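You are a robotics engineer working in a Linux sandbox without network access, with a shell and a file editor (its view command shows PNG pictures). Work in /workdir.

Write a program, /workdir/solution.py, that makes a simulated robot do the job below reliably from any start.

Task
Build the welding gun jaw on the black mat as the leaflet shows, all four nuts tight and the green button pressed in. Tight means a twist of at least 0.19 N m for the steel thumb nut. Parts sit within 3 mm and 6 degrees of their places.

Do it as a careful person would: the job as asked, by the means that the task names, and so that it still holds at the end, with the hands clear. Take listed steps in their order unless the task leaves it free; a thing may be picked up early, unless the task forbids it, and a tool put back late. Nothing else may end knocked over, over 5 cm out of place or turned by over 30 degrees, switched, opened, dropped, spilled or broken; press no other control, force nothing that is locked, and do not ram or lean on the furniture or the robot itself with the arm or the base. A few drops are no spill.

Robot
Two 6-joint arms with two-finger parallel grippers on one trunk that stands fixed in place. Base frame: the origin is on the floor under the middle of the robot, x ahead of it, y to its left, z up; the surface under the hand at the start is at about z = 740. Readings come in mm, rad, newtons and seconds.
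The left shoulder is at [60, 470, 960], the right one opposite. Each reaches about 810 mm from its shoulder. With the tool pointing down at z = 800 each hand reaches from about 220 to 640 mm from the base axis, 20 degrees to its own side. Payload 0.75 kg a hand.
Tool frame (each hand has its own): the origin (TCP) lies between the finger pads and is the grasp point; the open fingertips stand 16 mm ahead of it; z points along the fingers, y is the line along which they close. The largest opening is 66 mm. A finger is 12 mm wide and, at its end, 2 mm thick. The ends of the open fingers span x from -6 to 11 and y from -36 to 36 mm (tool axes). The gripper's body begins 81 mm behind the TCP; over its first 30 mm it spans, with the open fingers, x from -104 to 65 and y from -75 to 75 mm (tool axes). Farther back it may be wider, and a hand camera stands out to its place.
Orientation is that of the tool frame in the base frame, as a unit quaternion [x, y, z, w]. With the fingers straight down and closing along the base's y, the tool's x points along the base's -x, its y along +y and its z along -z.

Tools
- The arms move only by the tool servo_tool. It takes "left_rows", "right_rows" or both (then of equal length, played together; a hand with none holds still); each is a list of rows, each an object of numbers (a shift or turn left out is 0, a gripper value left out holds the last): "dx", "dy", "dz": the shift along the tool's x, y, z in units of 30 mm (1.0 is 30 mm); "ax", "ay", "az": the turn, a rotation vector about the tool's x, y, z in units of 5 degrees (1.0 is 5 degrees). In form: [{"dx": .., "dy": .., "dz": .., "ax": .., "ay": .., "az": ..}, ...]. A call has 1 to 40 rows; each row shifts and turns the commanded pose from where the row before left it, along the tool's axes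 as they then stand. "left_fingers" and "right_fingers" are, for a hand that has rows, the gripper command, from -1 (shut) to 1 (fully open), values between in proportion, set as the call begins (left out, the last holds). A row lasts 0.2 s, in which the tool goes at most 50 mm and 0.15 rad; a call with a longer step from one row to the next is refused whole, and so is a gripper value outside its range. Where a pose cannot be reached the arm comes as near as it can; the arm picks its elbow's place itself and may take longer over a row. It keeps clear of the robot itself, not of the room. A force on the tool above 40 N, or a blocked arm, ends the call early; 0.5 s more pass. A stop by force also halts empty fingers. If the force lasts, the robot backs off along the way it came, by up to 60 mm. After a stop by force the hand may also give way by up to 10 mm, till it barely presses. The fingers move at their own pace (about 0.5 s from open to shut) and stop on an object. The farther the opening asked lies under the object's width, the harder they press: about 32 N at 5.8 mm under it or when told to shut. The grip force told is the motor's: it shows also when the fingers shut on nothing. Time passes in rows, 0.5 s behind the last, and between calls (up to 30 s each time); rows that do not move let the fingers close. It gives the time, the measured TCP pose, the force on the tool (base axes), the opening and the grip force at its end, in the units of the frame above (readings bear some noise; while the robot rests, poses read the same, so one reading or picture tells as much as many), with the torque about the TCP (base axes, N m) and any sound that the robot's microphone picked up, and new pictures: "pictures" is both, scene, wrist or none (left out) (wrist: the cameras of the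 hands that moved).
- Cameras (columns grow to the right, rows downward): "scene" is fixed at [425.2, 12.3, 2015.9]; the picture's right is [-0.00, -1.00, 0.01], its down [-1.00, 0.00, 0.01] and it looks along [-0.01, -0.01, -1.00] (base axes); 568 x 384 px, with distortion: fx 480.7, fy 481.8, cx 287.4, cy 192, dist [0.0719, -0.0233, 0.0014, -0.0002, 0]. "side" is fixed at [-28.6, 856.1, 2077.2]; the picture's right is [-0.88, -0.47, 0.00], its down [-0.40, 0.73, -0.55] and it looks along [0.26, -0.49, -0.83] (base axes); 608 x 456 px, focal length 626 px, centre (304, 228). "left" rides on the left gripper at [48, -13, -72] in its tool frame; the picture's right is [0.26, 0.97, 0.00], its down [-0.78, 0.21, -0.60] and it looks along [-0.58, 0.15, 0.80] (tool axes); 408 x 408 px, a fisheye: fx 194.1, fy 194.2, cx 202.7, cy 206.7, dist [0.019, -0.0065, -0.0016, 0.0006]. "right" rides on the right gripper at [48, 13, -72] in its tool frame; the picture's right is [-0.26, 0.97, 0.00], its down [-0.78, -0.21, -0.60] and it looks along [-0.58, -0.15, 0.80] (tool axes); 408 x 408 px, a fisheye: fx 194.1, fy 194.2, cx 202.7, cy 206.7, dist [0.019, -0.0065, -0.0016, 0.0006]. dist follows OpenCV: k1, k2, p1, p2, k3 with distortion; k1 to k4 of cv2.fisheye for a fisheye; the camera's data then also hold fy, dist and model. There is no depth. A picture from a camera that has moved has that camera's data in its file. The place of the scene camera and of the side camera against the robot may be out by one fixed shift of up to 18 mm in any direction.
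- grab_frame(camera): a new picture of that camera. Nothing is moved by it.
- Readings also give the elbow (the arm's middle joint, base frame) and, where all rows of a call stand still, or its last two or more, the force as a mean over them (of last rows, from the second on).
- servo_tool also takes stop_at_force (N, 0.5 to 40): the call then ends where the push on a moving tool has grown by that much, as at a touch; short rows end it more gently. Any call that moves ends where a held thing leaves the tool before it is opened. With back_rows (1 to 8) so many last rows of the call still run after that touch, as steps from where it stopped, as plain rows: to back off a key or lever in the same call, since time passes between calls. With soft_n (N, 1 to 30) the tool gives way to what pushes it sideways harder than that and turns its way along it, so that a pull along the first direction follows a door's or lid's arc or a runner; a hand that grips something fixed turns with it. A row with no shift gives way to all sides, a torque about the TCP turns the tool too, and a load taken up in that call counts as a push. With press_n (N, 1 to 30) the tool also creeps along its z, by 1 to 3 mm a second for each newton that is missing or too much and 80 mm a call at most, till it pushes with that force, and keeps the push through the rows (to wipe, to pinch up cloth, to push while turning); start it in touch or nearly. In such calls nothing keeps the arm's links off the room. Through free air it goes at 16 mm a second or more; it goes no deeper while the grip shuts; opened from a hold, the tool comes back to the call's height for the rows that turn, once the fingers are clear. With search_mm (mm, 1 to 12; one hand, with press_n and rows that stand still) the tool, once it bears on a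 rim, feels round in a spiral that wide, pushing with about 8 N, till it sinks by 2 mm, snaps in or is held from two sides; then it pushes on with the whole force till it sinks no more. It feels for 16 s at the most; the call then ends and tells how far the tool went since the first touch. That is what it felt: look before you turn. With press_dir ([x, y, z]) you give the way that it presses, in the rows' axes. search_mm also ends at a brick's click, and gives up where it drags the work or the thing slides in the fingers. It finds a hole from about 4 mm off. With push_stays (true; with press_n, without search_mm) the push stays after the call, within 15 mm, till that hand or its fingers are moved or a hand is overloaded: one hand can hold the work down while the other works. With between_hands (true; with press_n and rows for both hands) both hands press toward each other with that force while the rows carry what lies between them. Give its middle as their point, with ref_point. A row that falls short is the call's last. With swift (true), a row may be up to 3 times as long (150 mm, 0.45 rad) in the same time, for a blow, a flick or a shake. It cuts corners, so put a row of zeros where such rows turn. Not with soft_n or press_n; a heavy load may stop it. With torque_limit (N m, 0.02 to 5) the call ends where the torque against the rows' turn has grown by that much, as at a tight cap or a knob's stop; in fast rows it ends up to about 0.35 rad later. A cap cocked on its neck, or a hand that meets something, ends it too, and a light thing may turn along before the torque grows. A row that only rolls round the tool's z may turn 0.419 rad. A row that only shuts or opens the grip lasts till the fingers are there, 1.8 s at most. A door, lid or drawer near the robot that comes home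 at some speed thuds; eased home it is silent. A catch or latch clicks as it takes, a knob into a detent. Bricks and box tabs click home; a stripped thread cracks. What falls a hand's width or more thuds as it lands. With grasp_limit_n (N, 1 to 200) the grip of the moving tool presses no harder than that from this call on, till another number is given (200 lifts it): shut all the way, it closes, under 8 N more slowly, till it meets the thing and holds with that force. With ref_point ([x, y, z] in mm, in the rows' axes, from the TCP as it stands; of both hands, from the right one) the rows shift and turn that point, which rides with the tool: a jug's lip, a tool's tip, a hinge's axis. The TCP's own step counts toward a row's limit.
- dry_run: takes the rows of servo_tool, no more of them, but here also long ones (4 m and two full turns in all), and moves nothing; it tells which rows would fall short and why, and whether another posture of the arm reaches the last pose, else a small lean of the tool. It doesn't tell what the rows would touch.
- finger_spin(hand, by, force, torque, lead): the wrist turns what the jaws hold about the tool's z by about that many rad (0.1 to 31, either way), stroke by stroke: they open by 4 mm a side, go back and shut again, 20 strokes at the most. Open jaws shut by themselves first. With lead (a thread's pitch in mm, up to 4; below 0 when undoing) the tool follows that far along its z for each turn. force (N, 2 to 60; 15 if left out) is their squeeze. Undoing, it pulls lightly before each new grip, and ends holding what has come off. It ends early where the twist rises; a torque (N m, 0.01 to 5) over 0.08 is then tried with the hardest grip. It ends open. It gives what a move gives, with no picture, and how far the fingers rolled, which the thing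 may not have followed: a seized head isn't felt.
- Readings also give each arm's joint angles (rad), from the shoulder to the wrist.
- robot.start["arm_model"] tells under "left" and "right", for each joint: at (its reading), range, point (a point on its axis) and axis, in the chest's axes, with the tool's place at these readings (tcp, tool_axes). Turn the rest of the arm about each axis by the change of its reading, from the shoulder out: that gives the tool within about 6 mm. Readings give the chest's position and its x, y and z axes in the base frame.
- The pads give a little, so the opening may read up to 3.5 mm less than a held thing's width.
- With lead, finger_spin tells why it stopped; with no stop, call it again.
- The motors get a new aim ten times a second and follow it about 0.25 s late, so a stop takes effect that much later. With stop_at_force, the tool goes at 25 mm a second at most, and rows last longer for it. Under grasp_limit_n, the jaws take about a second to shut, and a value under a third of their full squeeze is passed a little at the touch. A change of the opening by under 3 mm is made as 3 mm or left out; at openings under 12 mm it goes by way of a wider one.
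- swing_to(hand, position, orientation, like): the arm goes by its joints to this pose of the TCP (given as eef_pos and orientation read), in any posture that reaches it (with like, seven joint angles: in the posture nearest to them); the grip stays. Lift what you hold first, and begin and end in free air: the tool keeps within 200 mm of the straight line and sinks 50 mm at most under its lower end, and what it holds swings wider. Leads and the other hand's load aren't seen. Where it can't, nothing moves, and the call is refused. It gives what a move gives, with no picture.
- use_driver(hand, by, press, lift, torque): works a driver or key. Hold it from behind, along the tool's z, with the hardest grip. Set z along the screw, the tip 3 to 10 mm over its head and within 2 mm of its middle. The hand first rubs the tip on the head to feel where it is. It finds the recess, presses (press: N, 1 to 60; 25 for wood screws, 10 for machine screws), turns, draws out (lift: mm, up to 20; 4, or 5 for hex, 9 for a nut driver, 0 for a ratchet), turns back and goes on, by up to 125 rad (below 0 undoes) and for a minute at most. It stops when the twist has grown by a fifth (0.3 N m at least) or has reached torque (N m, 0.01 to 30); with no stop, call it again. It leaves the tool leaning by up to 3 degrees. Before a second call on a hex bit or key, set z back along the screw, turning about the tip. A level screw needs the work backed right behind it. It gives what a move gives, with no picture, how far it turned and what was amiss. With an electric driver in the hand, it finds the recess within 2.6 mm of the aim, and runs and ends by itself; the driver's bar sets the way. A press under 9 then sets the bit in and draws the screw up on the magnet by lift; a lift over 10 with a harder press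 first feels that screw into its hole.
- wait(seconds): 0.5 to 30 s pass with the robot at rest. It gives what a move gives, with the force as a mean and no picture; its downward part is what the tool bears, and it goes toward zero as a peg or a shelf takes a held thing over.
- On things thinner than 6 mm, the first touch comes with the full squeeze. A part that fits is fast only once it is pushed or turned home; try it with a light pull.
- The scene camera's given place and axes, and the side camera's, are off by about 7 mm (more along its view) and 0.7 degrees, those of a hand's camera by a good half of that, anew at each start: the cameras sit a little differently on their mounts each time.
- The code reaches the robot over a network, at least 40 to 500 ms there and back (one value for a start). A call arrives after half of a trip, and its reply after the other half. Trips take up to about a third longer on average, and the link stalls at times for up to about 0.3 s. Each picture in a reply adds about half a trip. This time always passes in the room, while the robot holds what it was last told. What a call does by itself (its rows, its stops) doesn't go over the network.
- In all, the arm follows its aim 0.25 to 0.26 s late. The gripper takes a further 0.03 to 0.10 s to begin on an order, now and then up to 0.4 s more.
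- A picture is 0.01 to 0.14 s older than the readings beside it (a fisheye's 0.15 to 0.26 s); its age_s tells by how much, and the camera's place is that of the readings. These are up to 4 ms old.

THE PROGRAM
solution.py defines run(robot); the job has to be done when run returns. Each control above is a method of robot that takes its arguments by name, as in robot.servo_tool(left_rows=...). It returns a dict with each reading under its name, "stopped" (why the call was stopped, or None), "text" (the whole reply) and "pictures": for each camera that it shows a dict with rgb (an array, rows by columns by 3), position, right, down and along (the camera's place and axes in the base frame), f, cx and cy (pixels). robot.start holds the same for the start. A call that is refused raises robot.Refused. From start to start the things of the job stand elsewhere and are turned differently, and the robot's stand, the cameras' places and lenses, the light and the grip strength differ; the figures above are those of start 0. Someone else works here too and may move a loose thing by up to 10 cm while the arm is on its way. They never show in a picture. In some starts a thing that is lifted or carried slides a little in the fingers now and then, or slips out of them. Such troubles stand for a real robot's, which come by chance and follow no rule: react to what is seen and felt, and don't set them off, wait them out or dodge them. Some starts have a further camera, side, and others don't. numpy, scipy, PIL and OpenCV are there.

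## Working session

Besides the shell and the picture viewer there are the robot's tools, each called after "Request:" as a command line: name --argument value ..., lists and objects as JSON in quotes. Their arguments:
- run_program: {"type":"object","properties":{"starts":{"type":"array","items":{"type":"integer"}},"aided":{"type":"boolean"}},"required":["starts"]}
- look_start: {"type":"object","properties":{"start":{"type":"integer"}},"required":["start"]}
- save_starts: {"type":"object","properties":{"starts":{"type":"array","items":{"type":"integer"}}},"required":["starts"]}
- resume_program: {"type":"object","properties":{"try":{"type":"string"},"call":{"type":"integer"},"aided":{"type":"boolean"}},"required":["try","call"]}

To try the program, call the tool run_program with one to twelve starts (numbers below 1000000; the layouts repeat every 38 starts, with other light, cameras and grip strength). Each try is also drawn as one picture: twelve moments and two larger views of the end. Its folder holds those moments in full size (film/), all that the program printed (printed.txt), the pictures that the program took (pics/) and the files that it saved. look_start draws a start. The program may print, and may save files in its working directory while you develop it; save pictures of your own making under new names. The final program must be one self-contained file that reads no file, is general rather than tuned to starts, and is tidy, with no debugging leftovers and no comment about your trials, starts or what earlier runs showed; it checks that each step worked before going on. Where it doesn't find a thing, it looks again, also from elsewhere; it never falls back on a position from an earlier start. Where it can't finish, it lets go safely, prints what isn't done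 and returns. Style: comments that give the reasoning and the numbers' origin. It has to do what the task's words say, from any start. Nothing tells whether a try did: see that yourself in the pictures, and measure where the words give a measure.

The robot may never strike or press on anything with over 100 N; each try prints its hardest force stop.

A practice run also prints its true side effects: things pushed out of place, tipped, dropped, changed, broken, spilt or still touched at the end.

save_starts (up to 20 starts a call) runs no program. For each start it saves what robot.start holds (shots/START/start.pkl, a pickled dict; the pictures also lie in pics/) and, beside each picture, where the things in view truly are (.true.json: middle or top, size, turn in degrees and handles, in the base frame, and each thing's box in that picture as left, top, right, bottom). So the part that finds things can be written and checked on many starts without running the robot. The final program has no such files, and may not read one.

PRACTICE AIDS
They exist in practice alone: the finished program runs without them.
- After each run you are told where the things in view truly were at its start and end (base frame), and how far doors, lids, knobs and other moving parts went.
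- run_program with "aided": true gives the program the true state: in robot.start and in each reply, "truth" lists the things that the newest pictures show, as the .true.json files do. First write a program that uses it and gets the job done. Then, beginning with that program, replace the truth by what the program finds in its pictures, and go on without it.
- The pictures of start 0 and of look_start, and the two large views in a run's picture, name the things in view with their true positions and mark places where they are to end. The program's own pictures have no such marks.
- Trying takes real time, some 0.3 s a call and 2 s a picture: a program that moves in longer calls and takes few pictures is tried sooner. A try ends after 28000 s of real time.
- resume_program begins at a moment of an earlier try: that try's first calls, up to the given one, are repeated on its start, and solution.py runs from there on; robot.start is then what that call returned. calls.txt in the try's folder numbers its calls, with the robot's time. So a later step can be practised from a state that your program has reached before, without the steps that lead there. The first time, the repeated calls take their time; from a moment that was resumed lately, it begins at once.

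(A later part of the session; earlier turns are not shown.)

```bash
cd /workdir; cat src/a_geometry.py src/b_camera.py
```

```text
import itertools

import cv2
import numpy as np
from scipy.spatial import ConvexHull

# ----------------------------------------------------------------------------------------------
# Rigid motions. Lengths are mm, angles rad, poses 4 x 4 matrices.
# ----------------------------------------------------------------------------------------------
X, Y, Z = np.eye(3)
DEG = np.pi / 180
TABLE = 740.0  # the bench top, from the task's description


def norm(v):
    return np.linalg.norm(v, axis=-1)


def unit(v):
    v = np.asarray(v, float)
    return v / (norm(v)[..., None] + 1e-12)


def wrap(angle):
    return (angle + np.pi) % (2 * np.pi) - np.pi


def rot(v):
    return cv2.Rodrigues(np.asarray(v, float))[0]


def rotvec(R):
    v = np.array([R[2, 1] - R[1, 2], R[0, 2] - R[2, 0], R[1, 0] - R[0, 1]]) / 2
    s, c = norm(v), (np.trace(R[:3, :3]) - 1) / 2
    if s < 1e-6 and c < 0:
        return cv2.Rodrigues(np.ascontiguousarray(R[:3, :3]))[0].ravel()
    return v * (np.arctan2(s, c) / s if s > 1e-12 else 1.0)


def angle_between(a, b):
    return np.arctan2(norm(np.cross(a, b)), np.dot(a, b))


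def turn_onto(a, b):
    """The least rotation that takes direction a onto b."""
    axis = np.cross(a, b)
    if norm(axis) < 1e-9:
        axis = np.cross(a, X if abs(unit(a)[0]) < 0.9 else Y)
    return rot(unit(axis) * angle_between(a, b))


def pose(p=(0, 0, 0), R=None):
    T = np.eye(4)
    T[:3, 3] = p
    if R is not None:
        T[:3, :3] = R
    return T


def flat_pose(x, y, z, yaw=0.0):
    return pose((x, y, z), rot(Z * yaw))


def inverse(T):
    return pose(-T[:3, :3].T @ T[:3, 3], T[:3, :3].T)


def apply(T, points):
    return np.asarray(points, float) @ T[:3, :3].T + T[:3, 3]


def shifted(T, by):
    return pose(T[:3, 3] + by, T[:3, :3])


def nudged(T, step):
    """T shifted by step[:3] and turned by step[3:] about its own origin, in the outer axes."""
    return pose(T[:3, 3] + step[:3], rot(step[3:]) @ T[:3, :3])


def gap(T, U):
    """The step for which nudged(T, step) is U."""
    return np.r_[U[:3, 3] - T[:3, 3], rotvec(U[:3, :3] @ T[:3, :3].T)]


def heading(T):
    return np.arctan2(T[1, 0], T[0, 0])


def cross_matrix(v):
    return np.array([[0, -v[2], v[1]], [v[2], 0, -v[0]], [-v[1], v[0], 0.0]])


# ----------------------------------------------------------------------------------------------
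# Shapes: unions of convex solids, with the lines that a camera sees of them.
# ----------------------------------------------------------------------------------------------
class Piece:
    """One convex solid or one mark on a face.

    planes: rows (n, d), inside where n.x <= d.   creases: rows (point, tangent, n1, n2) along the
    edges between two faces.   limbs: rows (axis point, axis, radius) of round walls, whose outline
    depends on the viewer.   skin: rows (point, normal) on the surface.
    """

    def __init__(self, paint, planes=None, creases=(), limbs=(), skin=(), bore=None):
        self.paint, self.planes, self.bore = paint, planes, bore
        self.creases = np.vstack(creases) if len(creases) else np.zeros((0, 12))
        self.limbs = np.vstack(limbs) if len(limbs) else np.zeros((0, 7))
        self.skin = np.vstack(skin) if len(skin) else np.zeros((0, 6))


def columns(points, *others):
    return np.hstack([points] + [np.broadcast_to(o, (len(points), np.shape(o)[-1])) for o in others])


def along(a, b, step, least=1):
    n = max(least, int(norm(b - a) / step + 0.37))
    return a + (np.arange(n)[:, None] + 0.5) / n * (b - a)


def circle(axis, n):
    u = unit(np.cross(axis, Y if abs(axis[1]) < 0.9 else X))
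    a = (np.arange(n)[:, None] + 0.5) * 2 * np.pi / n
    return np.cos(a) * u + np.sin(a) * np.cross(axis, u)


def prism(lower, upper, paint, step=4.0):
    """The solid between two level, convex, anticlockwise rings of corners."""
    lower, upper = np.array(lower, float), np.array(upper, float)
    sides = unit(np.cross(np.roll(lower, -1, 0) - lower, upper - lower))
    planes = np.vstack([np.c_[sides, (sides * lower).sum(1)], [*Z, upper[0, 2]], [*-Z, -lower[0, 2]]])
    creases, skin = [], []
    for i, side in enumerate(sides):
        j = (i + 1) % len(sides)
        for ring, face in ((lower, -Z), (upper, Z)):
            creases.append(columns(along(ring[i], ring[j], step), unit(ring[j] - ring[i]), side, face))
        creases.append(columns(along(lower[i], upper[i], step), unit(upper[i] - lower[i]), side, sides[i - 1]))
        for a in along(lower[i], upper[i], 1.5 * step):
            b = lower[j] + (upper[j] - lower[j]) * (a[2] - lower[0, 2]) / (upper[0, 2] - lower[0, 2])
            skin.append(columns(along(a, b, 1.5 * step), side))
    for ring, face in ((lower, -Z), (upper, Z)):
        low, high = ring.min(0), ring.max(0)
        grid = (along(low * X, high * X, 1.5 * step)[:, None] + along(low * Y, high * Y, 1.5 * step)).reshape(-1, 3) + low * Z
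        skin.append(columns(grid[(grid @ sides.T < planes[:-2, 3] - 1).all(1)], face))
    return Piece(paint, planes, creases, skin=skin)


def slab(outline, z0, z1, paint, step=4.0):
    return prism([(x, y, z0) for x, y in outline], [(x, y, z1) for x, y in outline], paint, step)


def rectangle(x0, x1, y0, y1, z):
    y0, y1 = sorted((y0, y1))
    return [(x0, y0, z), (x1, y0, z), (x1, y1, z), (x0, y1, z)]


def box(x0, x1, y0, y1, z0, z1, paint, step=4.0):
    return prism(rectangle(x0, x1, y0, y1, z0), rectangle(x0, x1, y0, y1, z1), paint, step)


def rod(a, b, radius, paint, rims=(True, True), step=2.5):
    a, b = np.array(a, float), np.array(b, float)
    axis = unit(b - a)
    sides = circle(axis, 10)
    planes = np.vstack([np.c_[sides, sides @ a + radius * np.cos(np.pi / 10)], [*axis, axis @ b], [*-axis, -axis @ a]])
    out = circle(axis, max(12, int(2 * np.pi * radius / step + 0.37)))
    creases, skin = [], [columns(c + radius * sides, sides) for c in along(a, b, 2 * step)]
    for end, face, has_rim in ((a, -axis, rims[0]), (b, axis, rims[1])):
        if has_rim:
            creases.append(columns(end + radius * out, np.cross(axis, out), out, face))
            skin += [columns(end + share * radius * sides, face) for share in (0.3, 0.78)]
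    return Piece(paint, planes, creases, [columns(along(a, b, step, 2), axis, [radius])], skin)


def post(x, y, z0, z1, diameter, paint, rims=(True, True)):
    return rod((x, y, z0), (x, y, z1), diameter / 2, paint, rims)


def tube(path, radius, paint):
    return [rod(a, b, radius, paint, (False, False), 4.0) for a, b in zip(path, path[1:])]


def hole(x, y, z0, z1, diameter, through=True):
    out = circle(Z, max(12, int(np.pi * diameter / 2.5 + 0.37)))
    faces = ((z1, Z), (z0, -Z)) if through else ((z1, Z),)
    creases = [columns((x, y, z) + diameter / 2 * out, np.cross(Z, out), n, n) for z, n in faces]
    return Piece("hole", creases=creases, bore=(x, y, z0, z1, diameter / 2))


def lump(points, paint):
    """The convex hull of some points, as an obstacle without lines of its own."""
    faces = ConvexHull(points).equations * [1, 1, 1, -1]
    _, first = np.unique(np.round(faces, 4), axis=0, return_index=True)
    piece = Piece(paint, faces[first])
    piece.corners = np.array(points, float)
    return piece


class Shape:
    def __init__(self, *pieces):
        self.pieces = pieces
        self.bores = [p.bore for p in pieces if p.bore]
        self.creases = np.vstack([p.creases for p in pieces])
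        self.limbs = np.vstack([p.limbs for p in pieces])
        self.crease_piece = np.concatenate([np.full(len(p.creases), i) for i, p in enumerate(pieces)])
        self.limb_piece = np.concatenate([np.full(len(p.limbs), i) for i, p in enumerate(pieces)])
        solids = [p.planes for p in pieces if p.planes is not None]
        most = max(map(len, solids))
        self.planes = np.array([np.vstack([s, np.repeat(s[:1], most - len(s), 0)]) for s in solids])
        skin = np.vstack([p.skin for p in pieces])
        paint = np.concatenate([np.full(len(p.skin), p.paint, object) for p in pieces])
        bare = self.depth(skin[:, :3] + 0.8 * skin[:, 3:]) > 0
        for x, y, _, _, radius in self.bores:
            bare &= norm(skin[:, :2] - (x, y)) > radius + 0.7
        self.skin, self.paint = skin[bare], paint[bare]
        self.cloud = np.vstack([skin[:, :3], self.creases[:, :3]] + [getattr(p, "corners", np.zeros((0, 3))) for p in pieces])
        self.middle = (self.cloud.min(0) + self.cloud.max(0)) / 2
        self.radius = norm(self.cloud - self.middle).max()

    def depth(self, points):
        """Distance to the nearest solid, below zero inside (an underestimate off corners)."""
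        heights = points @ self.planes[..., :3].reshape(-1, 3).T - self.planes[..., 3].ravel()
        return heights.reshape(len(points), *self.planes.shape[:2]).max(2).min(1)

    def hides(self, points, eye, margin=-0.35):
        """Which points lie behind or in a solid as seen from eye (all in the shape's frame)."""
        hidden = np.zeros(len(points), bool)
        sight = eye - points
        share = np.clip(((self.middle - points) * sight).sum(1) / (sight ** 2).sum(1), 0, 1)
        near = norm(points + share[:, None] * sight - self.middle) < self.radius + abs(margin) + 1
        if near.any():
            normals, size = self.planes[..., :3].reshape(-1, 3).T, (near.sum(), *self.planes.shape[:2])
            room = (self.planes[..., 3].ravel() + margin - points[near] @ normals).reshape(size)
            rate = (sight[near] @ normals).reshape(size)
            share = room / np.where(np.abs(rate) < 1e-9, 1e-9, rate)
            enters = np.where(rate < -1e-9, share, 0).max(2)
            leaves = np.where(rate >= -1e-9, share, 1).min(2)
            hidden[near] = (np.maximum(enters, 0) < np.minimum(leaves, 1)).any(1)
        return hidden

    def lines(self, eye):
        """Points, tangents, outward directions, piece numbers and is-outline flags facing eye."""
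        P, T, N1, N2 = np.split(self.creases, 4, 1)
        sight = unit(eye - P)
        front1, front2 = (sight * N1).sum(1) > 0.02, (sight * N2).sum(1) > 0.02
        C, A, r = self.limbs[:, :3], self.limbs[:, 3:6], self.limbs[:, 6:]
        towards = eye - C
        towards -= (towards * A).sum(1, keepdims=True) * A
        sine = np.minimum(r / (norm(towards)[:, None] + 1e-9), 1)
        forward, aside = unit(towards) * sine, np.cross(A, unit(towards)) * np.sqrt(1 - sine ** 2)
        outside = sine[:, 0] < 0.9
        return dict(
            points=np.vstack([P, C + r * (forward + aside), C + r * (forward - aside)]),
            tangents=np.vstack([T, A, A]),
            outward=np.vstack([N1 + N2, forward + aside, forward - aside]),
            piece=np.r_[self.crease_piece, self.limb_piece, self.limb_piece],
            outline=np.r_[front1 != front2, outside, outside],
            facing=np.r_[front1 | front2, outside, outside])


# ----------------------------------------------------------------------------------------------
# Pictures
# ----------------------------------------------------------------------------------------------
def some(table, keep):
    return {name: column[keep] for name, column in table.items()}


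class View:
    """A picture with its lens and its pose T (columns: right, down, along)."""

    def __init__(self, picture):
        self.rgb = np.asarray(picture["rgb"])
        self.told = pose(picture["position"], self.nearest_rotation(picture))
        self.frame = None  # the filter's estimate of the pose, once there is one
        self.used = set()  # the things whose edges in this picture the filter has had
        self.focal = np.array([picture["f"], picture.get("fy", picture["f"])])
        self.centre = np.array([picture["cx"], picture["cy"]])
        self.fisheye = picture.get("model") == "fisheye"
        self.dist = np.asarray(picture.get("dist", np.zeros(5)), float)
        self.screens = []  # (shape, pose in the camera's frame, margin) of the camera's own gripper
        # Brightness and two colour differences; colour counts double, since shadows hardly change it.
        mix = np.array([[0.33, 0.34, 0.33], [1.0, 0.0, -1.0], [-0.6, 1.2, -0.6]], np.float32)
        self.tones = self.rgb.astype(np.float32) @ mix.T
        # Most of a picture is even, so its usual slope is the grain that an edge has to stand out of.
        middle = cv2.blur(self.tones[40:200, 100:300], (3, 1))
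        self.grain = float(np.percentile(norm(middle[2:] - middle[:-2]) / 2, 40))

    @staticmethod
    def nearest_rotation(picture):
        u, _, vt = np.linalg.svd(np.array([picture["right"], picture["down"], picture["along"]], float).T)
        return u @ vt

    @property
    def T(self):
        return self.told if self.frame is None else self.frame.T

    @property
    def eye(self):
        return self.T[:3, 3]

    def pixels(self, points):
        T = self.T
        q = (points - T[:3, 3]) @ T[:3, :3]
        k = self.dist
        if self.fisheye:
            r = np.hypot(q[..., 0], q[..., 1]) + 1e-9
            t = np.minimum(np.arctan2(r, q[..., 2]), 1.5)
            t2 = t * t
            xy = q[..., :2] * (t * (1 + t2 * (k[0] + t2 * (k[1] + t2 * (k[2] + t2 * k[3])))) / r)[..., None]
        else:
            x, y = (np.clip(q[..., i] / np.maximum(q[..., 2], 1), -1.2, 1.2) for i in (0, 1))
            r2 = x * x + y * y
            s = 1 + r2 * (k[0] + r2 * (k[1] + r2 * k[4]))
            xy = np.stack([x * s + 2 * k[2] * x * y + k[3] * (r2 + 2 * x * x),
                           y * s + k[2] * (r2 + 2 * y * y) + 2 * k[3] * x * y], -1)
        return xy * self.focal + self.centre

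    def rays(self, pixels):
        xy, k = (np.asarray(pixels, float) - self.centre) / self.focal, self.dist
        if self.fisheye:
            r = t = norm(xy) + 1e-9
            for _ in range(5):
                t2 = t * t
                t = r / (1 + t2 * (k[0] + t2 * (k[1] + t2 * (k[2] + t2 * k[3]))))
            q = np.concatenate([xy * (np.sin(t) / r)[..., None], np.cos(t)[..., None]], -1)
        else:
            bare = xy
            for _ in range(5):
                r2 = (bare ** 2).sum(-1, keepdims=True)
                bare = xy / (1 + r2 * (k[0] + r2 * (k[1] + r2 * k[4])))
            q = unit(np.concatenate([bare, np.ones_like(bare[..., :1])], -1))
        return q @ self.T[:3, :3].T

    def on_level(self, pixels, z):
        rays = self.rays(pixels)
        return self.eye + rays * ((z - self.eye[2]) / np.minimum(rays[..., 2], -0.02))[..., None]

    def inside(self, pixels, border=3):
        height, width = self.rgb.shape[:2]
        ok = ((pixels > border) & (pixels < (width - 1 - border, height - 1 - border))).all(-1)
        if self.fisheye:  # the lens's image circle ends 62 degrees off its axis
            ok &= norm((pixels - self.centre) / self.focal) < 1.07 - border / self.focal[0]
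        return ok

    def sees(self, points, others=()):
        """Which points are in the picture and not behind the gripper or one of others (shape, pose)."""
        ok = self.inside(self.pixels(points))
        screens = [(shape, self.T @ T, margin) for shape, T, margin in self.screens]
        for shape, T, margin in screens + [(shape, T, -0.35) for shape, T in others]:
            if ok.any():
                back = inverse(T)
                ok[ok] = ~shape.hides(apply(back, points[ok]), apply(back, self.eye), margin)
        return ok

    def lines_of(self, shape, T):
        """The lines of a shape at pose T that face this camera, in the base frame."""
        lines = shape.lines(apply(inverse(T), self.eye))
        lines.update(points=apply(T, lines["points"]), tangents=lines["tangents"] @ T[:3, :3].T, outward=lines["outward"] @ T[:3, :3].T)
        return some(lines, lines["facing"] & (norm(np.cross(lines["tangents"], unit(lines["points"] - self.eye))) > 0.2))

    def across(self, points, tangents):
        """Pixels, their lines' normals in the picture, and px along that normal per mm of shift."""
        at = self.pixels(points)
        slopes = (self.pixels(points[:, None] + 0.05 * np.eye(3)) - at[:, None]) / 0.05
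        run = unit(np.einsum("nij,ni->nj", slopes, tangents))
        normals = run[:, ::-1] * (1, -1)
        return at, normals, np.einsum("nij,nj->ni", slopes, normals)

    @staticmethod
    def sample(image, pixels):
        flat = pixels.reshape(-1, 2).astype(np.float32)
        count = len(flat)
        flat = np.vstack([flat, np.zeros((-count % 256 or 0, 2), np.float32)]).reshape(-1, 256, 2)
        if not count:
            return np.zeros(pixels.shape[:-1] + image.shape[2:], image.dtype)
        values = cv2.remap(image, flat, None, cv2.INTER_LINEAR, borderMode=cv2.BORDER_REPLICATE)
        return values.reshape(-1, *image.shape[2:])[:count].reshape(pixels.shape[:-1] + image.shape[2:])

    def edges_near(self, at, normals, reach, most=3):
        """Offsets (px) and clarity (0 to 1) of the clearest edges that cross each normal within reach."""
        steps = np.arange(-2 * int(reach) - 4, 2 * int(reach) + 5) / 2
        spots = at[:, None] + steps[:, None] * normals[:, None]
        run = normals[:, None, ::-1] * (1, -1)
        profile = sum(self.sample(self.tones, spots + k * run) for k in (-1, 0, 1)) / 3
        slope = norm(profile[:, 3:] - profile[:, :-3]) / 1.5
        steps = (steps[3:] + steps[:-3]) / 2
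        before, here, after = slope[:, :-2], slope[:, 1:-1], slope[:, 2:]
        peaks = np.where((here >= before) & (here > after), here, 0)
        exact = steps[1:-1] + 0.25 * (before - after) / np.minimum(before - 2 * here + after, -1e-6)
        order = np.argsort(-peaks, 1)[:, :most]
        return np.take_along_axis(exact, order, 1), self.clarity(np.take_along_axis(peaks, order, 1))

    def clarity(self, slope):
        return np.clip((slope - 1.0 - 1.8 * self.grain) / (7 + 2 * self.grain), 0, 1)
```

```bash
cd /workdir; cat src/c_parts.py src/d_belief.py
```

```text
# ----------------------------------------------------------------------------------------------
# The parts, as measured in hand-camera pictures. Rounded edges make small parts look about 0.4 mm
# thinner than they are; the sizes here are the ones that a picture shows. A part's frame has its
# origin under its main hole; when built in, x points to the robot's right, y away from it, z up.
# ----------------------------------------------------------------------------------------------
STUDS = dict(A=(0.0, 0.0), B=(95.0, 0.0), P=(120.0, 50.0), C=(-5.0, 100.0))
LEVER_HOLE, BUTTON_HOLE = (120.0, 100.0), (50.0, 95.0)
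STUD_TOP = 62.0
PLATE = [(-25, -16.6), (130, -16.6), (147.8, 1.2), (147.8, 66.6), (95.3, 119), (-10, 119), (-25, 104)]
TRAY_PEGS = [(-85 + 50 * k, 12) for k in range(3)] + [(-86, -38.5)] + [(-80 + 53 * k, -90) for k in range(4)]
TRAY_STANDS = [(-75, 75, 15), (0, 75, 15), (75, 75, 9), (75, 20, 9)]


class Kind:
    """A sort of thing. rests: the rotations in which it lies still on a level top.

    Turned parts have a profile of (z0, z1, diameter) steps; any turn about their z is as good as another.
    """

    def __init__(self, name, pieces, count=1, profile=None, grips=(), two_faced=False, rests=(np.eye(3),)):
        self.name, self.count, self.profile, self.grips, self.two_faced = name, count, profile, grips, two_faced
        self.shape = Shape(*pieces)
        self.rests = list(rests)
        self.height = self.shape.cloud[:, 2].max()

    def resting(self, R, x, y, level):
        """The pose with rotation R whose middle is over (x, y) and whose lowest point is on level."""
        middle = R @ self.shape.middle
        return pose((x - middle[0], y - middle[1], level - (self.shape.cloud @ R[2]).min()), R)


def turned(name, count, profile, bore, paint, leans):
    """A turned part; leans are the angles of its axis from upright at which it rests."""
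    widest = max(profile, key=lambda step: step[2])
    pieces = [post(0, 0, z0, z1, d, paint, (True, d == widest[2])) for z0, z1, d in profile]
    pieces += [hole(0, 0, 0, profile[-1][1], bore)] if bore else []
    return Kind(name, pieces, count, profile, two_faced=len(profile) == 1, rests=[rot(Y * a * DEG) for a in leans])


def copper(path, tip):
    """A bent copper tube at half the block's height, and the brass tip at its end."""
    path = [np.array([x, y, 9.0]) for x, y in path + [tip]]
    return tube(path[:-1], 7.8, "copper") + tube(path[-2:], 7.3, "brass")


# Grips of the parts that are not turned: a point between the pads, and the width along y there.
BASE = Kind("base plate", [slab(PLATE, 0, 8, "blue")] + [post(x, y, 8, STUD_TOP, 7.4, "steel") for x, y in STUDS.values()])
MAT = Kind("mat", [box(-175, 175, -90, 90, 0, 1.8, "black", 9)])
TRAY = Kind("tray", [box(-110, 110, -115, 115, 0, 17.6, "grey", 7), hole(-25, -38.4, 0, 17.6, 6.7, False),
                     hole(45, -38.4, 0, 17.6, 12.7, False)] + [post(x, y, 17.6, 23.3, 6.2, "grey", (False, True)) for x, y in TRAY_PEGS])
RACK = Kind("rack", [box(x - 6, x + 6, -48, 48, 0, 12, "grey") for x in (-30, 30)] + [box(-24, 24, -3, 3, 0, 6, "grey")])
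LEAFLET = Kind("leaflet", [box(-148, 148, 0, 420, -2, 0, "white", 14)])
STRIP = Kind("brown strip", [box(-65, 65, -14.9, 14.9, 0, 6, "brown"), hole(-47.5, 0, 0, 6, 14.2), hole(47.5, 0, 0, 6, 14.2)],
             2, grips=[((x, 0, 3), 30) for x in (0, -12, 12)], two_faced=True)
STRAIGHT = Kind("straight arm", [box(-17.4, 135, -14.9, 14.9, 0, 17.6, "steel"), hole(0, 0, 0, 17.6, 13.8), hole(95, 0, 0, 17.6, 13.8)]
                + copper([(135, 0), (252, 0), (261, 4), (264, 13)], (264, 27)), grips=[((x, 0, 9), 30) for x in (72, 62, 50)])
HOOKED = Kind("hooked arm", [slab([(-71, -16), (31, -16), (35, -12), (35, 12), (31, 16), (-71, 16), (-75, 12), (-75, -12)], 0, 17.6, "steel"),
                             hole(0, 0, 0, 17.6, 18.6), box(-11, 11, 15, 60, 0, 5.8, "steel"), hole(0, 50, 0, 5.8, 6.3)]
              + copper([(35, 0), (52, 2), (80, 28), (96, 35), (114, 37), (130, 31), (140, 20), (141, 8)], (141, -7)),
              grips=[((x, 0, 9), 32) for x in (23, -24, -40)])
CYLINDER = Kind("air cylinder", [box(16, 26, -13.5, 13.5, 0, 27.4, "black", 3), box(26, 77, -12.3, 12.3, 1.4, 26, "steel", 3),
                                 box(77, 87.5, -13.5, 13.5, 0, 27.4, "black", 3), post(0, 0, 0, 11.5, 21.8, "black"), hole(0, 0, 0, 11.5, 9.6),
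                                 post(125, 0, 12, 20, 17, "steel"), hole(125, 0, 12, 20, 8), rod((87.5, 0, 15), (117, 0, 15), 2.9, "steel", (False, False))],
                grips=[((x, 0, 14), 25) for x in (52, 44, 60)], rests=[rot(X * a * np.pi / 2) for a in (0, 1, -1, 2)])
TOP = Kind("handle plate", [slab(PLATE, 0, 7.7, "blue"), box(31.4, 86.6, 39, 57.2, 7.7, 38.5, "black"), hole(*BUTTON_HOLE, 0, 7.7, 12.2)]
           + [hole(x, y, 0, 7.7, 8.6) for x, y in STUDS.values()], grips=[((59, 48, 23), 19)])
WHITE_WASHER = turned("white washer", 2, [(0, 6, 48)], 18.4, "white", [0])
BROWN_WASHER = turned("brown washer", 2, [(0, 5, 24)], 9, "brown", [0])
BUSH = turned("brass bush", 1, [(0, 29.5, 17.5)], 8.6, "brass", [0, 90])
SLEEVE = turned("white sleeve", 2, [(0, 29.7, 12.7)], 8, "white", [0, 90])
SPACER = turned("black spacer", 1, [(0, 17.6, 17.5)], 9, "black", [0, 90])
NUT = turned("thumb nut", 4, [(0, 4.6, 17), (4.6, 15.4, 24.2)], 9, "steel", [0, 90, 180])
PIN = turned("link pin", 1, [(0, 14, 5.6), (14, 22.6, 13.6)], None, "steel", [0, 74, 90, 180])
BUTTON = turned("green button", 1, [(0, 6.8, 11.3), (6.8, 17, 19.6)], None, "green", [0, 90, 180])
SMALL = (BUSH, SLEEVE, SPACER, NUT, PIN, BUTTON, WHITE_WASHER, BROWN_WASHER)

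# The gripper in the tool frame, measured from its own camera and from the other hand's. The
# fingers (y from half the opening) taper to a tip 10 mm wide whose middle is at x = 3.4.
TIP_Z, PAD_X = 17.8, 3.4
FINGERS = {side: Shape(prism(rectangle(-22.1, 19.8, side * 5.6, side * 26.8, -40), rectangle(-1.5, 8.3, 0, side * 1.9, TIP_Z), "black", 2.5),
                       rod((16.7, side * 6, -48.5), (16.7, side * 25.7, -48.5), 10.7, "black"),
                       box(-29, 21, side * 5.6, side * 26, -75, -40, "black", 8)) for side in (1, -1)}
BODY = Shape(box(-23, 23, -68, 68, -108, -60, "black", 9), box(-25, 25, -25, 25, -215, -108, "black", 12),
             box(-108, -23, -24, 24, -138, -74, "black", 12))
LENS_BOX = Shape(box(-12, 12, -12, 12, -24, -1, "black", 6))


# ----------------------------------------------------------------------------------------------
# What is known: one Kalman filter over the arms' errors, the cameras' mounts and all things' poses
# ----------------------------------------------------------------------------------------------
def spread(mm, degrees):
    """Covariance of a pose from standard deviations (one number or three each)."""
    return np.diag(np.r_[np.broadcast_to(mm, 3), np.broadcast_to(degrees, 3) * DEG] ** 2)


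def carry(lever):
    """Takes a small shift and turn at one point of a body to the point lever away."""
    M = np.eye(6)
    M[:3, 3:] = -cross_matrix(lever)
    return M


def both(R):
    return np.kron(np.eye(2), R)


class Frame:
    """An uncertain pose, given in a parent frame or in the base frame."""

    def __init__(self, belief, T, covariance, parent=None):
        self.belief, self.local, self.parent = belief, T, parent
        belief.add(self, covariance)

    @property
    def T(self):
        return self.local if self.parent is None else self.parent.T @ self.local

    def absorb(self, step):
        self.local = nudged(self.local, step)

    def slopes(self):
        """Shift and turn of this frame in the base frame for a step in the filter's state."""
        if self.parent is None:
            J = np.zeros((6, len(self.belief.P)))
            J[:, self.slot] = np.eye(6)
            return J
        outer = self.parent.T
        J = carry(outer[:3, :3] @ self.local[:3, 3]) @ self.parent.slopes()
        J[:, self.slot] += both(outer[:3, :3])
        return J

    def slopes_against(self, other):
        return self.slopes() - carry(self.T[:3, 3] - other.T[:3, 3]) @ other.slopes()

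    def hang_on(self, parent):
        """From now on this frame moves with parent (None: it stays where it is)."""
        T = self.T
        J = self.slopes() if parent is None else both(parent.T[:3, :3].T) @ self.slopes_against(parent)
        self.belief.replace(self, J)
        self.local, self.parent = T if parent is None else inverse(parent.T) @ T, parent

    def loosen(self, covariance):
        self.belief.P[self.slot, self.slot] += covariance

    def reset(self, T, covariance, parent=None):
        self.belief.replace(self, np.zeros((6, len(self.belief.P))))
        self.local, self.parent = T, parent
        self.loosen(covariance)


class Thing(Frame):
    def __init__(self, belief, kind, T, covariance, parent=None):
        super().__init__(belief, T, covariance, parent)
        self.kind, self.shape = kind, kind.shape
        self.sure = True  # its pose is good enough to steady a picture by
        self.built = False

    @property
    def middle(self):
        return apply(self.T, self.shape.middle)

    @property
    def cloud(self):
        return apply(self.T, self.shape.cloud)


class Belief:
    def __init__(self):
        self.P = np.zeros((0, 0))
        self.members = []
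        self.random = np.random.default_rng(0)

    def add(self, member, covariance):
        n = len(self.P)
        member.slot = slice(n, n + len(covariance))
        self.P = np.pad(self.P, (0, len(covariance)))
        self.P[member.slot, member.slot] = covariance
        self.members.append(member)

    def remove(self, member):
        self.members.remove(member)
        keep = np.delete(np.arange(len(self.P)), member.slot)
        self.P, n = self.P[np.ix_(keep, keep)], 0
        for other in self.members:
            size = other.slot.stop - other.slot.start
            other.slot, n = slice(n, n + size), n + size

    def replace(self, member, J):
        """The member's error becomes J times the present state's."""
        rows = J @ self.P
        rows[:, member.slot] = rows @ J.T
        self.P[member.slot], self.P[:, member.slot] = rows, rows.T

    def absorb(self, step):
        for member in self.members:
            member.absorb(step[member.slot])

    def observe(self, J, miss, sigma):
        """A direct measurement: J times the state's error equals miss, give or take sigma."""
        PJ = self.P @ J.T
        gain = np.linalg.solve(J @ PJ + np.diag(np.broadcast_to(sigma, len(J)) ** 2), PJ.T).T
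        self.P -= gain @ PJ.T
        self.absorb(gain @ miss)

    def snapshot(self, frame):
        """A new frame that keeps frame's present pose, and still gains from all that is learned later."""
        copy = Frame(self, np.eye(4), np.zeros((6, 6)), frame)
        copy.hang_on(None)
        return copy


class Match:
    """Fits the lines of some things to the edges in some pictures; keep() then teaches the filter.

    sightings: (view, thing, lines) triples. The unknowns are the shift and turn of each thing
    against each view, with the covariance that the filter gives them.
    """
    FLOOR = spread(0.12, 0.12)  # what lens and model errors leave open, however many edges agree

    def __init__(self, belief, sightings):
        self.belief, self.sightings = belief, sightings
        self.A = np.vstack([thing.slopes_against(view.frame) for view, thing, _ in sightings])
        self.C = self.A @ belief.P @ self.A.T
        self.steps = np.zeros(len(self.A))
        self.lay()

    def lay(self):
        """Projects the lines as the present steps have them."""
        self.laid = []
        for (view, thing, lines), step in zip(self.sightings, self.steps.reshape(-1, 6)):
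            R, origin = rot(step[3:]), thing.T[:3, 3]
            arms = (lines["points"] - origin) @ R.T
            at, normals, g = view.across(origin + step[:3] + arms, lines["tangents"] @ R.T)
            # Points closer than 3 px see the same pixels; inner edges are fainter than outlines.
            weights = np.minimum(1, norm(g)) * np.where(lines["outline"], 1, 0.7)
            self.laid.append((view, at, normals, np.c_[g, np.cross(arms, g)], weights))

    def search(self, width=1.0):
        """Random search through all that the covariance allows, narrowing round the best draws."""
        values, vectors = np.linalg.eigh(self.C * width ** 2)
        L = vectors * np.sqrt(np.maximum(values, 0))
        G = np.vstack([J @ L[6 * k:6 * k + 6] for k, (*_, J, _) in enumerate(self.laid)])
        _, sizes, basis = np.linalg.svd(G / np.sqrt(len(G)), full_matrices=False)
        basis = basis[sizes > 0.25][:12]
        if not len(basis) or norm(sizes) < 0.7:
            return
        G, reach = G @ basis.T, int(np.clip(3 * norm(sizes) + 3, 6, 36))
        pick = self.belief.random.permutation(len(G))[:500]
        offsets, clarity, weights = (np.concatenate(c)[pick] for c in zip(*(
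            (*view.edges_near(at, normals, reach, 7), w) for view, at, normals, _, w in self.laid)))
        G, grid = G[pick].astype(np.float32), np.arange(-2 * reach, 2 * reach + 1, dtype=np.float32) / 2
        elite = np.zeros((1, len(basis)))
        blurs = np.geomspace(np.clip(norm(sizes) / 3, 1, 3), 0.8, 5)
        for blur, count, jitter in zip(blurs, (2500, 900, 700, 500, 400), (1, 0.3, 0.15, 0.08, 0.04)):
            merit = (clarity[..., None] * np.exp(-0.5 * ((offsets[..., None] - grid) / blur) ** 2)).max(1)
            merit = (merit - merit.mean(1, keepdims=True)) * weights[:, None]
            draws = elite[np.arange(count) % len(elite)] + self.belief.random.normal(size=(count, len(basis))) * np.minimum(
                1, jitter * sizes[0] / sizes[:len(basis)]) ** 0.5 * jitter ** 0.5
            draws[:len(elite)] = elite
            cells = np.clip(np.rint(2 * draws.astype(np.float32) @ G.T).astype(np.int32) + 2 * reach, 0, 4 * reach)
            scores = merit[np.arange(len(G)), cells].sum(1) - 0.6 * (draws ** 2).sum(1)
            elite = draws[np.argsort(-scores)[:int(4 + 16 * jitter)]]
        self.steps = L @ basis.T @ elite[0]
        self.lay()

    def refine(self, blurs=(1.6, 1.2, 0.8, 0.6)):
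        """Gauss-Newton steps on the nearest clear edges, those far off counting less and less."""
        size = len(self.C)
        for blur in blurs:
            self.H, self.b, self.support = np.zeros((size, size)), np.zeros(size), []
            for k, (view, at, normals, J, weights) in enumerate(self.laid):
                offsets, clarity = view.edges_near(at, normals, 4, 3)
                best = (clarity * np.exp(-0.125 * (offsets / blur) ** 2)).argmax(1)[:, None]
                miss, clarity = (np.take_along_axis(a, best, 1)[:, 0] for a in (offsets, clarity))
                w = weights * clarity / (1 + (miss / blur) ** 2) ** 2 / 0.6 ** 2
                cell = slice(6 * k, 6 * k + 6)
                H, b = J.T @ (J * w[:, None]), J.T @ (w * (miss + J @ self.steps[cell]))
                soften = np.linalg.inv(np.eye(6) + H @ self.FLOOR)
                self.H[cell, cell], self.b[cell] = soften @ H, soften @ b
                self.support.append((weights @ (clarity * (abs(miss) < 1.2)), weights.sum()))
            self.pull = np.linalg.solve(np.eye(size) + self.H @ self.C, self.b)
            self.steps = self.C @ self.pull
            self.lay()
        return self

    def share(self, thing=None):
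        """The share of the lines (of one thing) that have a clear edge on them."""
        found, total = np.sum([s for s, (_, t, _) in zip(self.support, self.sightings) if thing in (None, t)], 0)
        return found / (total + 1e-9)

    def surprise(self):
        """How many standard deviations the fit lies from what was believed."""
        return np.sqrt(max(self.pull @ self.steps, 0))

    def keep(self):
        PA = self.belief.P @ self.A.T
        P = self.belief.P - PA @ np.linalg.solve(np.eye(len(self.C)) + self.H @ self.C, self.H) @ PA.T
        self.belief.P = (P + P.T) / 2
        self.belief.absorb(PA @ self.pull)
        for view, thing, _ in self.sightings:
            view.used.add(thing)
```

```bash
cd /workdir; cat src/e_arm.py src/f_eyes.py
```

```text
# ----------------------------------------------------------------------------------------------
# The arms. Link lengths and ranges are those of robot.start["arm_model"].
# ----------------------------------------------------------------------------------------------
ELBOW = np.array([59.55, 0, 300])
UPPER_ARM, KINK, FOREARM, HAND = norm(ELBOW), np.arctan2(ELBOW[0], ELBOW[2]), 300.0, 199.8
# A little inside the ranges, and away from a straight elbow or wrist, where rows fall short.
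LOWEST = np.array([-170, -95, 11.2 + 19, -120, 14, -168]) * DEG
HIGHEST = np.array([170, 66, 165, 120, 121, 168]) * DEG
OPEN = 66.0
DOWN = np.diag([-1.0, 1, -1])


class Trouble(Exception):
    """A step has not worked; whoever catches this looks again."""


def quaternion_to_matrix(q):
    q = unit(q) * np.sign(q[3] or 1)
    return rot(unit(q[:3]) * 2 * np.arctan2(norm(q[:3]), q[3]))


def matrix_to_quaternion(R):
    v = rotvec(R)
    return [*(unit(v) * np.sin(norm(v) / 2)), np.cos(norm(v) / 2)]


def between(T, U, share):
    return nudged(T, gap(T, U) * share)


class Tool(Frame):
    """Where a tool truly is, given its joint readings.

    The readings miss the truth by six joint offsets, four joints' sag under gravity and a shifted,
    tilted shoulder mount. What these leave (about 1 mm) is this frame's own error, which holds
    nearby and fades as the arm moves on.
    """
    LOCAL = spread(0.9, 0.22)

    class Errors:
        def __init__(self, belief):
            self.values = np.zeros(16)
            belief.add(self, np.diag(np.r_[np.array([1.8, 1.8, 1.8, 2.5, 2, 2, 0.5, 0.5, 0.5, 0.5]) * DEG, 3, 3, 3, [0.4 * DEG] * 3] ** 2))

        def absorb(self, step):
            self.values += step

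    def __init__(self, belief, shoulder, q):
        super().__init__(belief, None, self.LOCAL)
        self.shoulder, self.q, self.rest, self.errors = shoulder, q, np.zeros(6), self.Errors(belief)
        self.absorb(np.zeros(6))

    def chain(self, q):
        """The pose that joint angles q give a flawless arm, and each joint's place and axis."""
        waist = rot(Z * q[0])
        upper = waist @ rot(Y * q[1])
        lower = upper @ rot(Y * q[2])
        rolled = lower @ rot(Z * q[3])
        R = rolled @ rot(Y * q[4]) @ rot(Z * q[5])
        elbow = self.shoulder + upper @ ELBOW
        wrist = elbow + FOREARM * lower[:, 2]
        return (pose(wrist + HAND * R[:, 2], R), np.array([self.shoulder, self.shoulder, elbow, wrist, wrist, wrist]),
                np.array([Z, waist[:, 1], upper[:, 1], lower[:, 2], rolled[:, 1], R[:, 2]]))

    def solve(self, T):
        """The flawless arm's joint angles for pose T, elbow up (straight if T is out of reach)."""
        w = T[:3, 3] - HAND * T[:3, 2] - self.shoulder
        bend = np.arccos(np.clip((w @ w - UPPER_ARM ** 2 - FOREARM ** 2) / (2 * UPPER_ARM * FOREARM), -1, 1))
        waist = np.arctan2(w[1], w[0])
        lift = np.arctan2(np.hypot(w[0], w[1]), w[2]) - np.arctan2(FOREARM * np.sin(bend), UPPER_ARM + FOREARM * np.cos(bend)) - KINK
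        M = (rot(Z * waist) @ rot(Y * (lift + bend + KINK))).T @ T[:3, :3]
        return np.array([waist, lift, bend + KINK, np.arctan2(M[1, 2], M[0, 2]), np.arccos(np.clip(M[2, 2], -1, 1)), np.arctan2(M[2, 1], -M[2, 0])])

    def loads(self, q):
        """Gravity's torque (N m) on each joint, for about 0.8, 0.8 and 1 kg in the three links."""
        T, places, axes = self.chain(q)
        centres = np.array([(places[1] + places[2]) / 2, (places[2] + places[3]) / 2, (places[3] + T[:3, 3]) / 2])
        masses = np.array([[0, 0, 0], [0.8, 0.8, 1], [0, 0.8, 1], [0, 0, 1], [0, 0, 1], [0, 0, 0]])
        moments = masses @ centres - masses.sum(1, keepdims=True) * places
        return 9.8e-3 * (moments[:, 0] * axes[:, 1] - moments[:, 1] * axes[:, 0])

    def bent(self, q):
        return self.errors.values[:6] + np.r_[0, self.errors.values[6:10], 0] * self.loads(q)

    def mount(self):
        return nudged(pose(self.shoulder), self.errors.values[10:]) @ pose(-self.shoulder)

    def truly(self, q):
        return nudged(self.mount() @ self.chain(q + self.bent(q))[0], self.rest)

    def readings_for(self, T):
        """The joint readings at which the tool is truly at T."""
        q = self.solve(inverse(self.mount()) @ nudged(T, -self.rest))
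        return q - self.bent(q)

    def absorb(self, step):
        self.rest = self.rest + step
        self.known = None

    @property
    def T(self):
        if self.known is None:
            self.known = self.truly(self.q)
        return self.known

    def slopes(self):
        J = super().slopes()
        T, places, axes = self.chain(self.q + self.bent(self.q))
        joints = np.c_[np.cross(axes, T[:3, 3] - places), axes].T
        J[:, self.errors.slot] = np.c_[joints, (joints * self.loads(self.q))[:, 1:5], carry(T[:3, 3] - self.shoulder)]
        return J

    def moved_to(self, q):
        way = norm(q - self.q)
        if way > 1e-4:
            stays = np.exp(-way / (30 * DEG))
            J = np.zeros((6, len(self.belief.P)))
            J[:, self.slot] = stays * np.eye(6)
            self.belief.replace(self, J)
            # The second term is the encoders' step of 0.088 degrees.
            self.loosen((1 - stays ** 2) * self.LOCAL + spread(0.2, 0.04))
            self.q, self.rest, self.known = q, stays * self.rest, None


class Arm:
    """Moves one hand to true poses, allowing for the joints' friction."""

    def __init__(self, robot, belief, side):
        self.robot, self.belief, self.side = robot, belief, side
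        self.sign = 1 if side == "left" else -1
        start = robot.start
        self.tool = Tool(belief, np.array([60.0, 470 * self.sign, 960]), self.angles(start))
        told = pose(start[side + "_eef_pos"], quaternion_to_matrix(start[side + "_orientation"]))
        mount = inverse(told) @ View(start["pictures"][side]).told
        self.camera = Frame(belief, mount, spread((3.2, 2.5, 3.8), 0.35), self.tool)
        self.lens_box = mount
        self.aim = None  # the commanded pose, while it is known
        self.learned = np.zeros((2, 6))
        self.held = None
        self.opening = OPEN
        self.read(start)

    def angles(self, reply):
        q = np.array(reply[self.side + "_joint angles"])[[0, 1, 3, 4, 5, 6]]
        return q * [-self.sign, 1, 1, -self.sign, 1, -self.sign]

    def read(self, reply):
        self.reply = reply
        self.tool.moved_to(self.angles(reply))
        self.width = reply[self.side + "_width"]
        self.force = np.array(reply.get(self.side + "_mean force") or reply[self.side + "_force"])
        return reply

    @property
    def T(self):
        return self.tool.T

    @property
    def q(self):
        return self.tool.q

    def slack(self, T):
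        """How far (rad) the joints stay inside their working ranges at T; below 0 it is out of reach."""
        q = self.tool.readings_for(T)
        return min((q - LOWEST).min(), (HIGHEST - q).min())

    def pieces(self, opening):
        """The gripper's shapes with their poses in the tool frame."""
        return [(FINGERS[s], pose((0, s * opening / 2, 0))) for s in (1, -1)] + [(BODY, np.eye(4)), (LENS_BOX, self.lens_box)]

    def play(self, q):
        """Reading minus command of each joint while its angle rises (row 0) or falls (row 1).

        Friction holds a joint anywhere between the two, and grows with the load that it lifts.
        """
        load = self.tool.loads(q)
        rising = [-0.12, 0.22, -0.1, -0.13, -0.12, -0.2]
        falling = [0.18, 0.55 + 0.24 * load[1], 0.8, 0.13, 0.25, 0.2]
        return np.array([rising, falling]) * DEG + self.learned

    def command_for(self, q, before):
        """The commanded joint angles that draw the joints from before to q."""
        rising, falling = self.play(q)
        lean = np.clip((q - before) / (0.08 * DEG), -1, 1)
        return q - (rising + falling) / 2 - lean * (rising - falling) / 2

    def rows(self, aims, pace):
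        """Rows that take the command through these poses, at most pace mm or pace / 300 rad each."""
        rows = []
        for aim in aims:
            step = gap(self.aim, aim)
            count = int(max(norm(step[:3]) / pace, norm(step[3:]) / min(pace / 300, 0.14))) + 1
            for _ in range(count):
                R = self.aim[:3, :3]
                rows.append(dict(zip(("dx", "dy", "dz", "ax", "ay", "az"), map(float, np.r_[step[:3] / 30 @ R, step[3:] / (5 * DEG) @ R] / count))))
                self.aim = nudged(self.aim, step / count)
        return rows

    def servo(self, rows, opening=None, **options):
        if opening is not None:
            self.opening = float(np.clip(opening, 0, OPEN))
            options[self.side + "_fingers"] = 2 * self.opening / OPEN - 1
        return self.read(self.robot.servo_tool(**{self.side + "_rows": rows}, **options))

    def swing(self, q):
        """Goes to joint readings q by an absolute order, which also makes the command known again."""
        q = self.command_for(q, self.q)
        self.aim = self.tool.chain(q)[0]
        like = np.insert(q * [-self.sign, 1, 1, -self.sign, 1, -self.sign], 2, 0)
        self.read(self.robot.swing_to(hand=self.side, position=list(map(float, self.aim[:3, 3])),
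                                      orientation=list(map(float, matrix_to_quaternion(self.aim[:3, :3]))), like=list(map(float, like))))

    def follow(self, path, pace=35, still=1, **options):
        """Follows a path of joint readings in one call or, if it is long, in several."""
        before, last = [self.q] + list(path), self.q
        rows = []
        for q, previous in zip(path, before):
            rows += self.rows([self.tool.chain(self.command_for(q, previous))[0]], pace)
        rows += [{}] * still
        for k in range(0, len(rows), 40):
            final = k + 40 >= len(rows)
            reply = self.servo(rows[k:k + 40], **{name: value for name, value in options.items() if final or name != "pictures"})
            if reply["stopped"]:
                self.aim = None
                return reply
        return reply

    def line(self, T, step=20.0):
        """Joint readings along the straight way to the true pose T."""
        way = gap(self.T, T)
        count = int(max(norm(way[:3]) / step, norm(way[3:]) / (step / 200))) + 1
        path = [self.tool.readings_for(nudged(self.T, way * (k + 1) / count)) for k in range(count)]
        return path


# ----------------------------------------------------------------------------------------------
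# Following known things in the hand cameras' pictures
# ----------------------------------------------------------------------------------------------
RESTING = spread((0, 0, 0.3), (0.15, 0.15, 0))  # what is open about the height and lean of a thing on a level top
FINGER_KINDS = {side: Kind("finger", shape.pieces) for side, shape in FINGERS.items()}


class Scene(Belief):
    def __init__(self):
        super().__init__()
        self.things, self.views = [], []

    def put(self, kind, T, covariance, parent=None):
        self.things.append(Thing(self, kind, T, covariance, parent))
        return self.things[-1]

    def forget(self, thing):
        self.things.remove(thing)
        self.remove(thing)

    def all(self, *kinds):
        return [thing for thing in self.things if thing.kind in kinds]

    def one(self, kind):
        return next(iter(self.all(kind)), None)

    def take(self, arm, picture):
        """Makes a view of a picture from this arm's camera at its present pose."""
        view = View(picture)
        view.arm, view.width, view.frame = arm, arm.width, self.snapshot(arm.camera)
        self.screen(view)
        self.views.append(view)
        return view

    def screen(self, view):
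        back = inverse(view.arm.camera.local)
        view.screens = [(shape, back @ T, 0.8) for shape, T in view.arm.pieces(view.width)[:3]]

    def drop_views(self):
        """Pictures hold only until something is moved."""
        while self.views:
            self.remove(self.views.pop().frame)

    def sightings(self, view, things, farthest=430, least=6):
        """(view, thing, lines) for those of things that show enough in a view."""
        things = [t for t in things if norm(t.middle - view.eye) < farthest + t.shape.radius]
        tables = [view.lines_of(t.shape, t.T) for t in things]
        tables = [some(lines, norm(lines["points"] - view.eye) < farthest) for lines in tables]
        if not tables:
            return []
        others = [(t.shape, t.T) for t in self.things if t.kind is not MAT]
        seen = view.sees(np.vstack([lines["points"] for lines in tables]), others)
        parts = np.split(seen, np.cumsum([len(lines["points"]) for lines in tables])[:-1])
        return [(view, t, some(lines, ok)) for t, lines, ok in zip(things, tables, parts) if ok.sum() >= least]

    def fit(self, views, things, width=1.0, **limits):
        """The best match of things to views, or None if none of them shows."""
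        sightings = [s for view in views for s in self.sightings(view, [t for t in things if t not in view.used], **limits)]
        if not sightings:
            return None
        match = Match(self, sightings)
        match.search(width)
        return match.refine()

    def calibrate(self, views):
        """Finds a camera's true place on its hand from the fingers' outlines in its pictures."""
        arm = views[0].arm
        for attempt in range(3):
            fingers, sightings = [], []
            for view in views:
                view.screens = []
                pair = [Thing(self, FINGER_KINDS[s], inverse(arm.camera.local) @ pose((0, s * view.width / 2, 0)), np.zeros((6, 6)), view.frame)
                        for s in (1, -1)]
                for finger in pair:
                    # The finger is exactly known on the tool, so against the camera it has the mount's error.
                    against = arm.tool.slopes_against(arm.camera)
                    lever = arm.tool.T[:3, :3] @ (arm.camera.local @ finger.local)[:3, 3]
                    self.replace(finger, both(arm.camera.T[:3, :3].T) @ carry(lever) @ against)
                    lines = view.lines_of(finger.shape, finger.T)
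                    axes = (view.T @ inverse(arm.camera.local))[:3, :3]
                    outward, height = lines["outward"] @ axes, apply(inverse(finger.T), lines["points"])[:, 2]
                    # Only the blade's and the knuckle's outlines stand against the bench.
                    clear = lines["outline"] & ((lines["piece"] == 0) & (height > -30) | (lines["piece"] == 1) & (outward[:, [0, 2]] > 0).all(1))
                    clear[clear] = view.sees(lines["points"][clear], [(f.shape, f.T) for f in pair])
                    sightings.append((view, finger, some(lines, clear)))
                fingers += pair
            match = Match(self, sightings)
            match.search(1.0 + 0.2 * attempt)
            good = match.refine((2.5, 2, 1.5, 1, 0.8, 0.6)).share() > 0.62
            if good:
                match.keep()
            for finger in fingers:
                self.remove(finger)
            for view in views:
                self.screen(view)
            if good:
                return match.share()
        return 0

    def steady(self, view, leave_out=()):
        """Corrects a view's pose (and with it the arm's) by the things that are known for sure."""
        things = [t for t in self.things if t.sure and t not in leave_out]
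        for width in (1.0, 1.6):
            match = self.fit([view], things, width)
            if match is None:
                return False
            # A thing that has been moved, or is mostly hidden by something unknown, has to stay out of it.
            agreeing = [s for s in match.sightings if match.share(s[1]) > 0.35]
            if match.share() > 0.4 and agreeing:
                if len(agreeing) < len(match.sightings):
                    steps = [step for step, s in zip(match.steps.reshape(-1, 6), match.sightings) if match.share(s[1]) > 0.35]
                    match = Match(self, agreeing)
                    match.steps = np.concatenate(steps)
                    match.lay()
                    match.refine((0.8, 0.6))
                match.keep()
                return match
        return False
```

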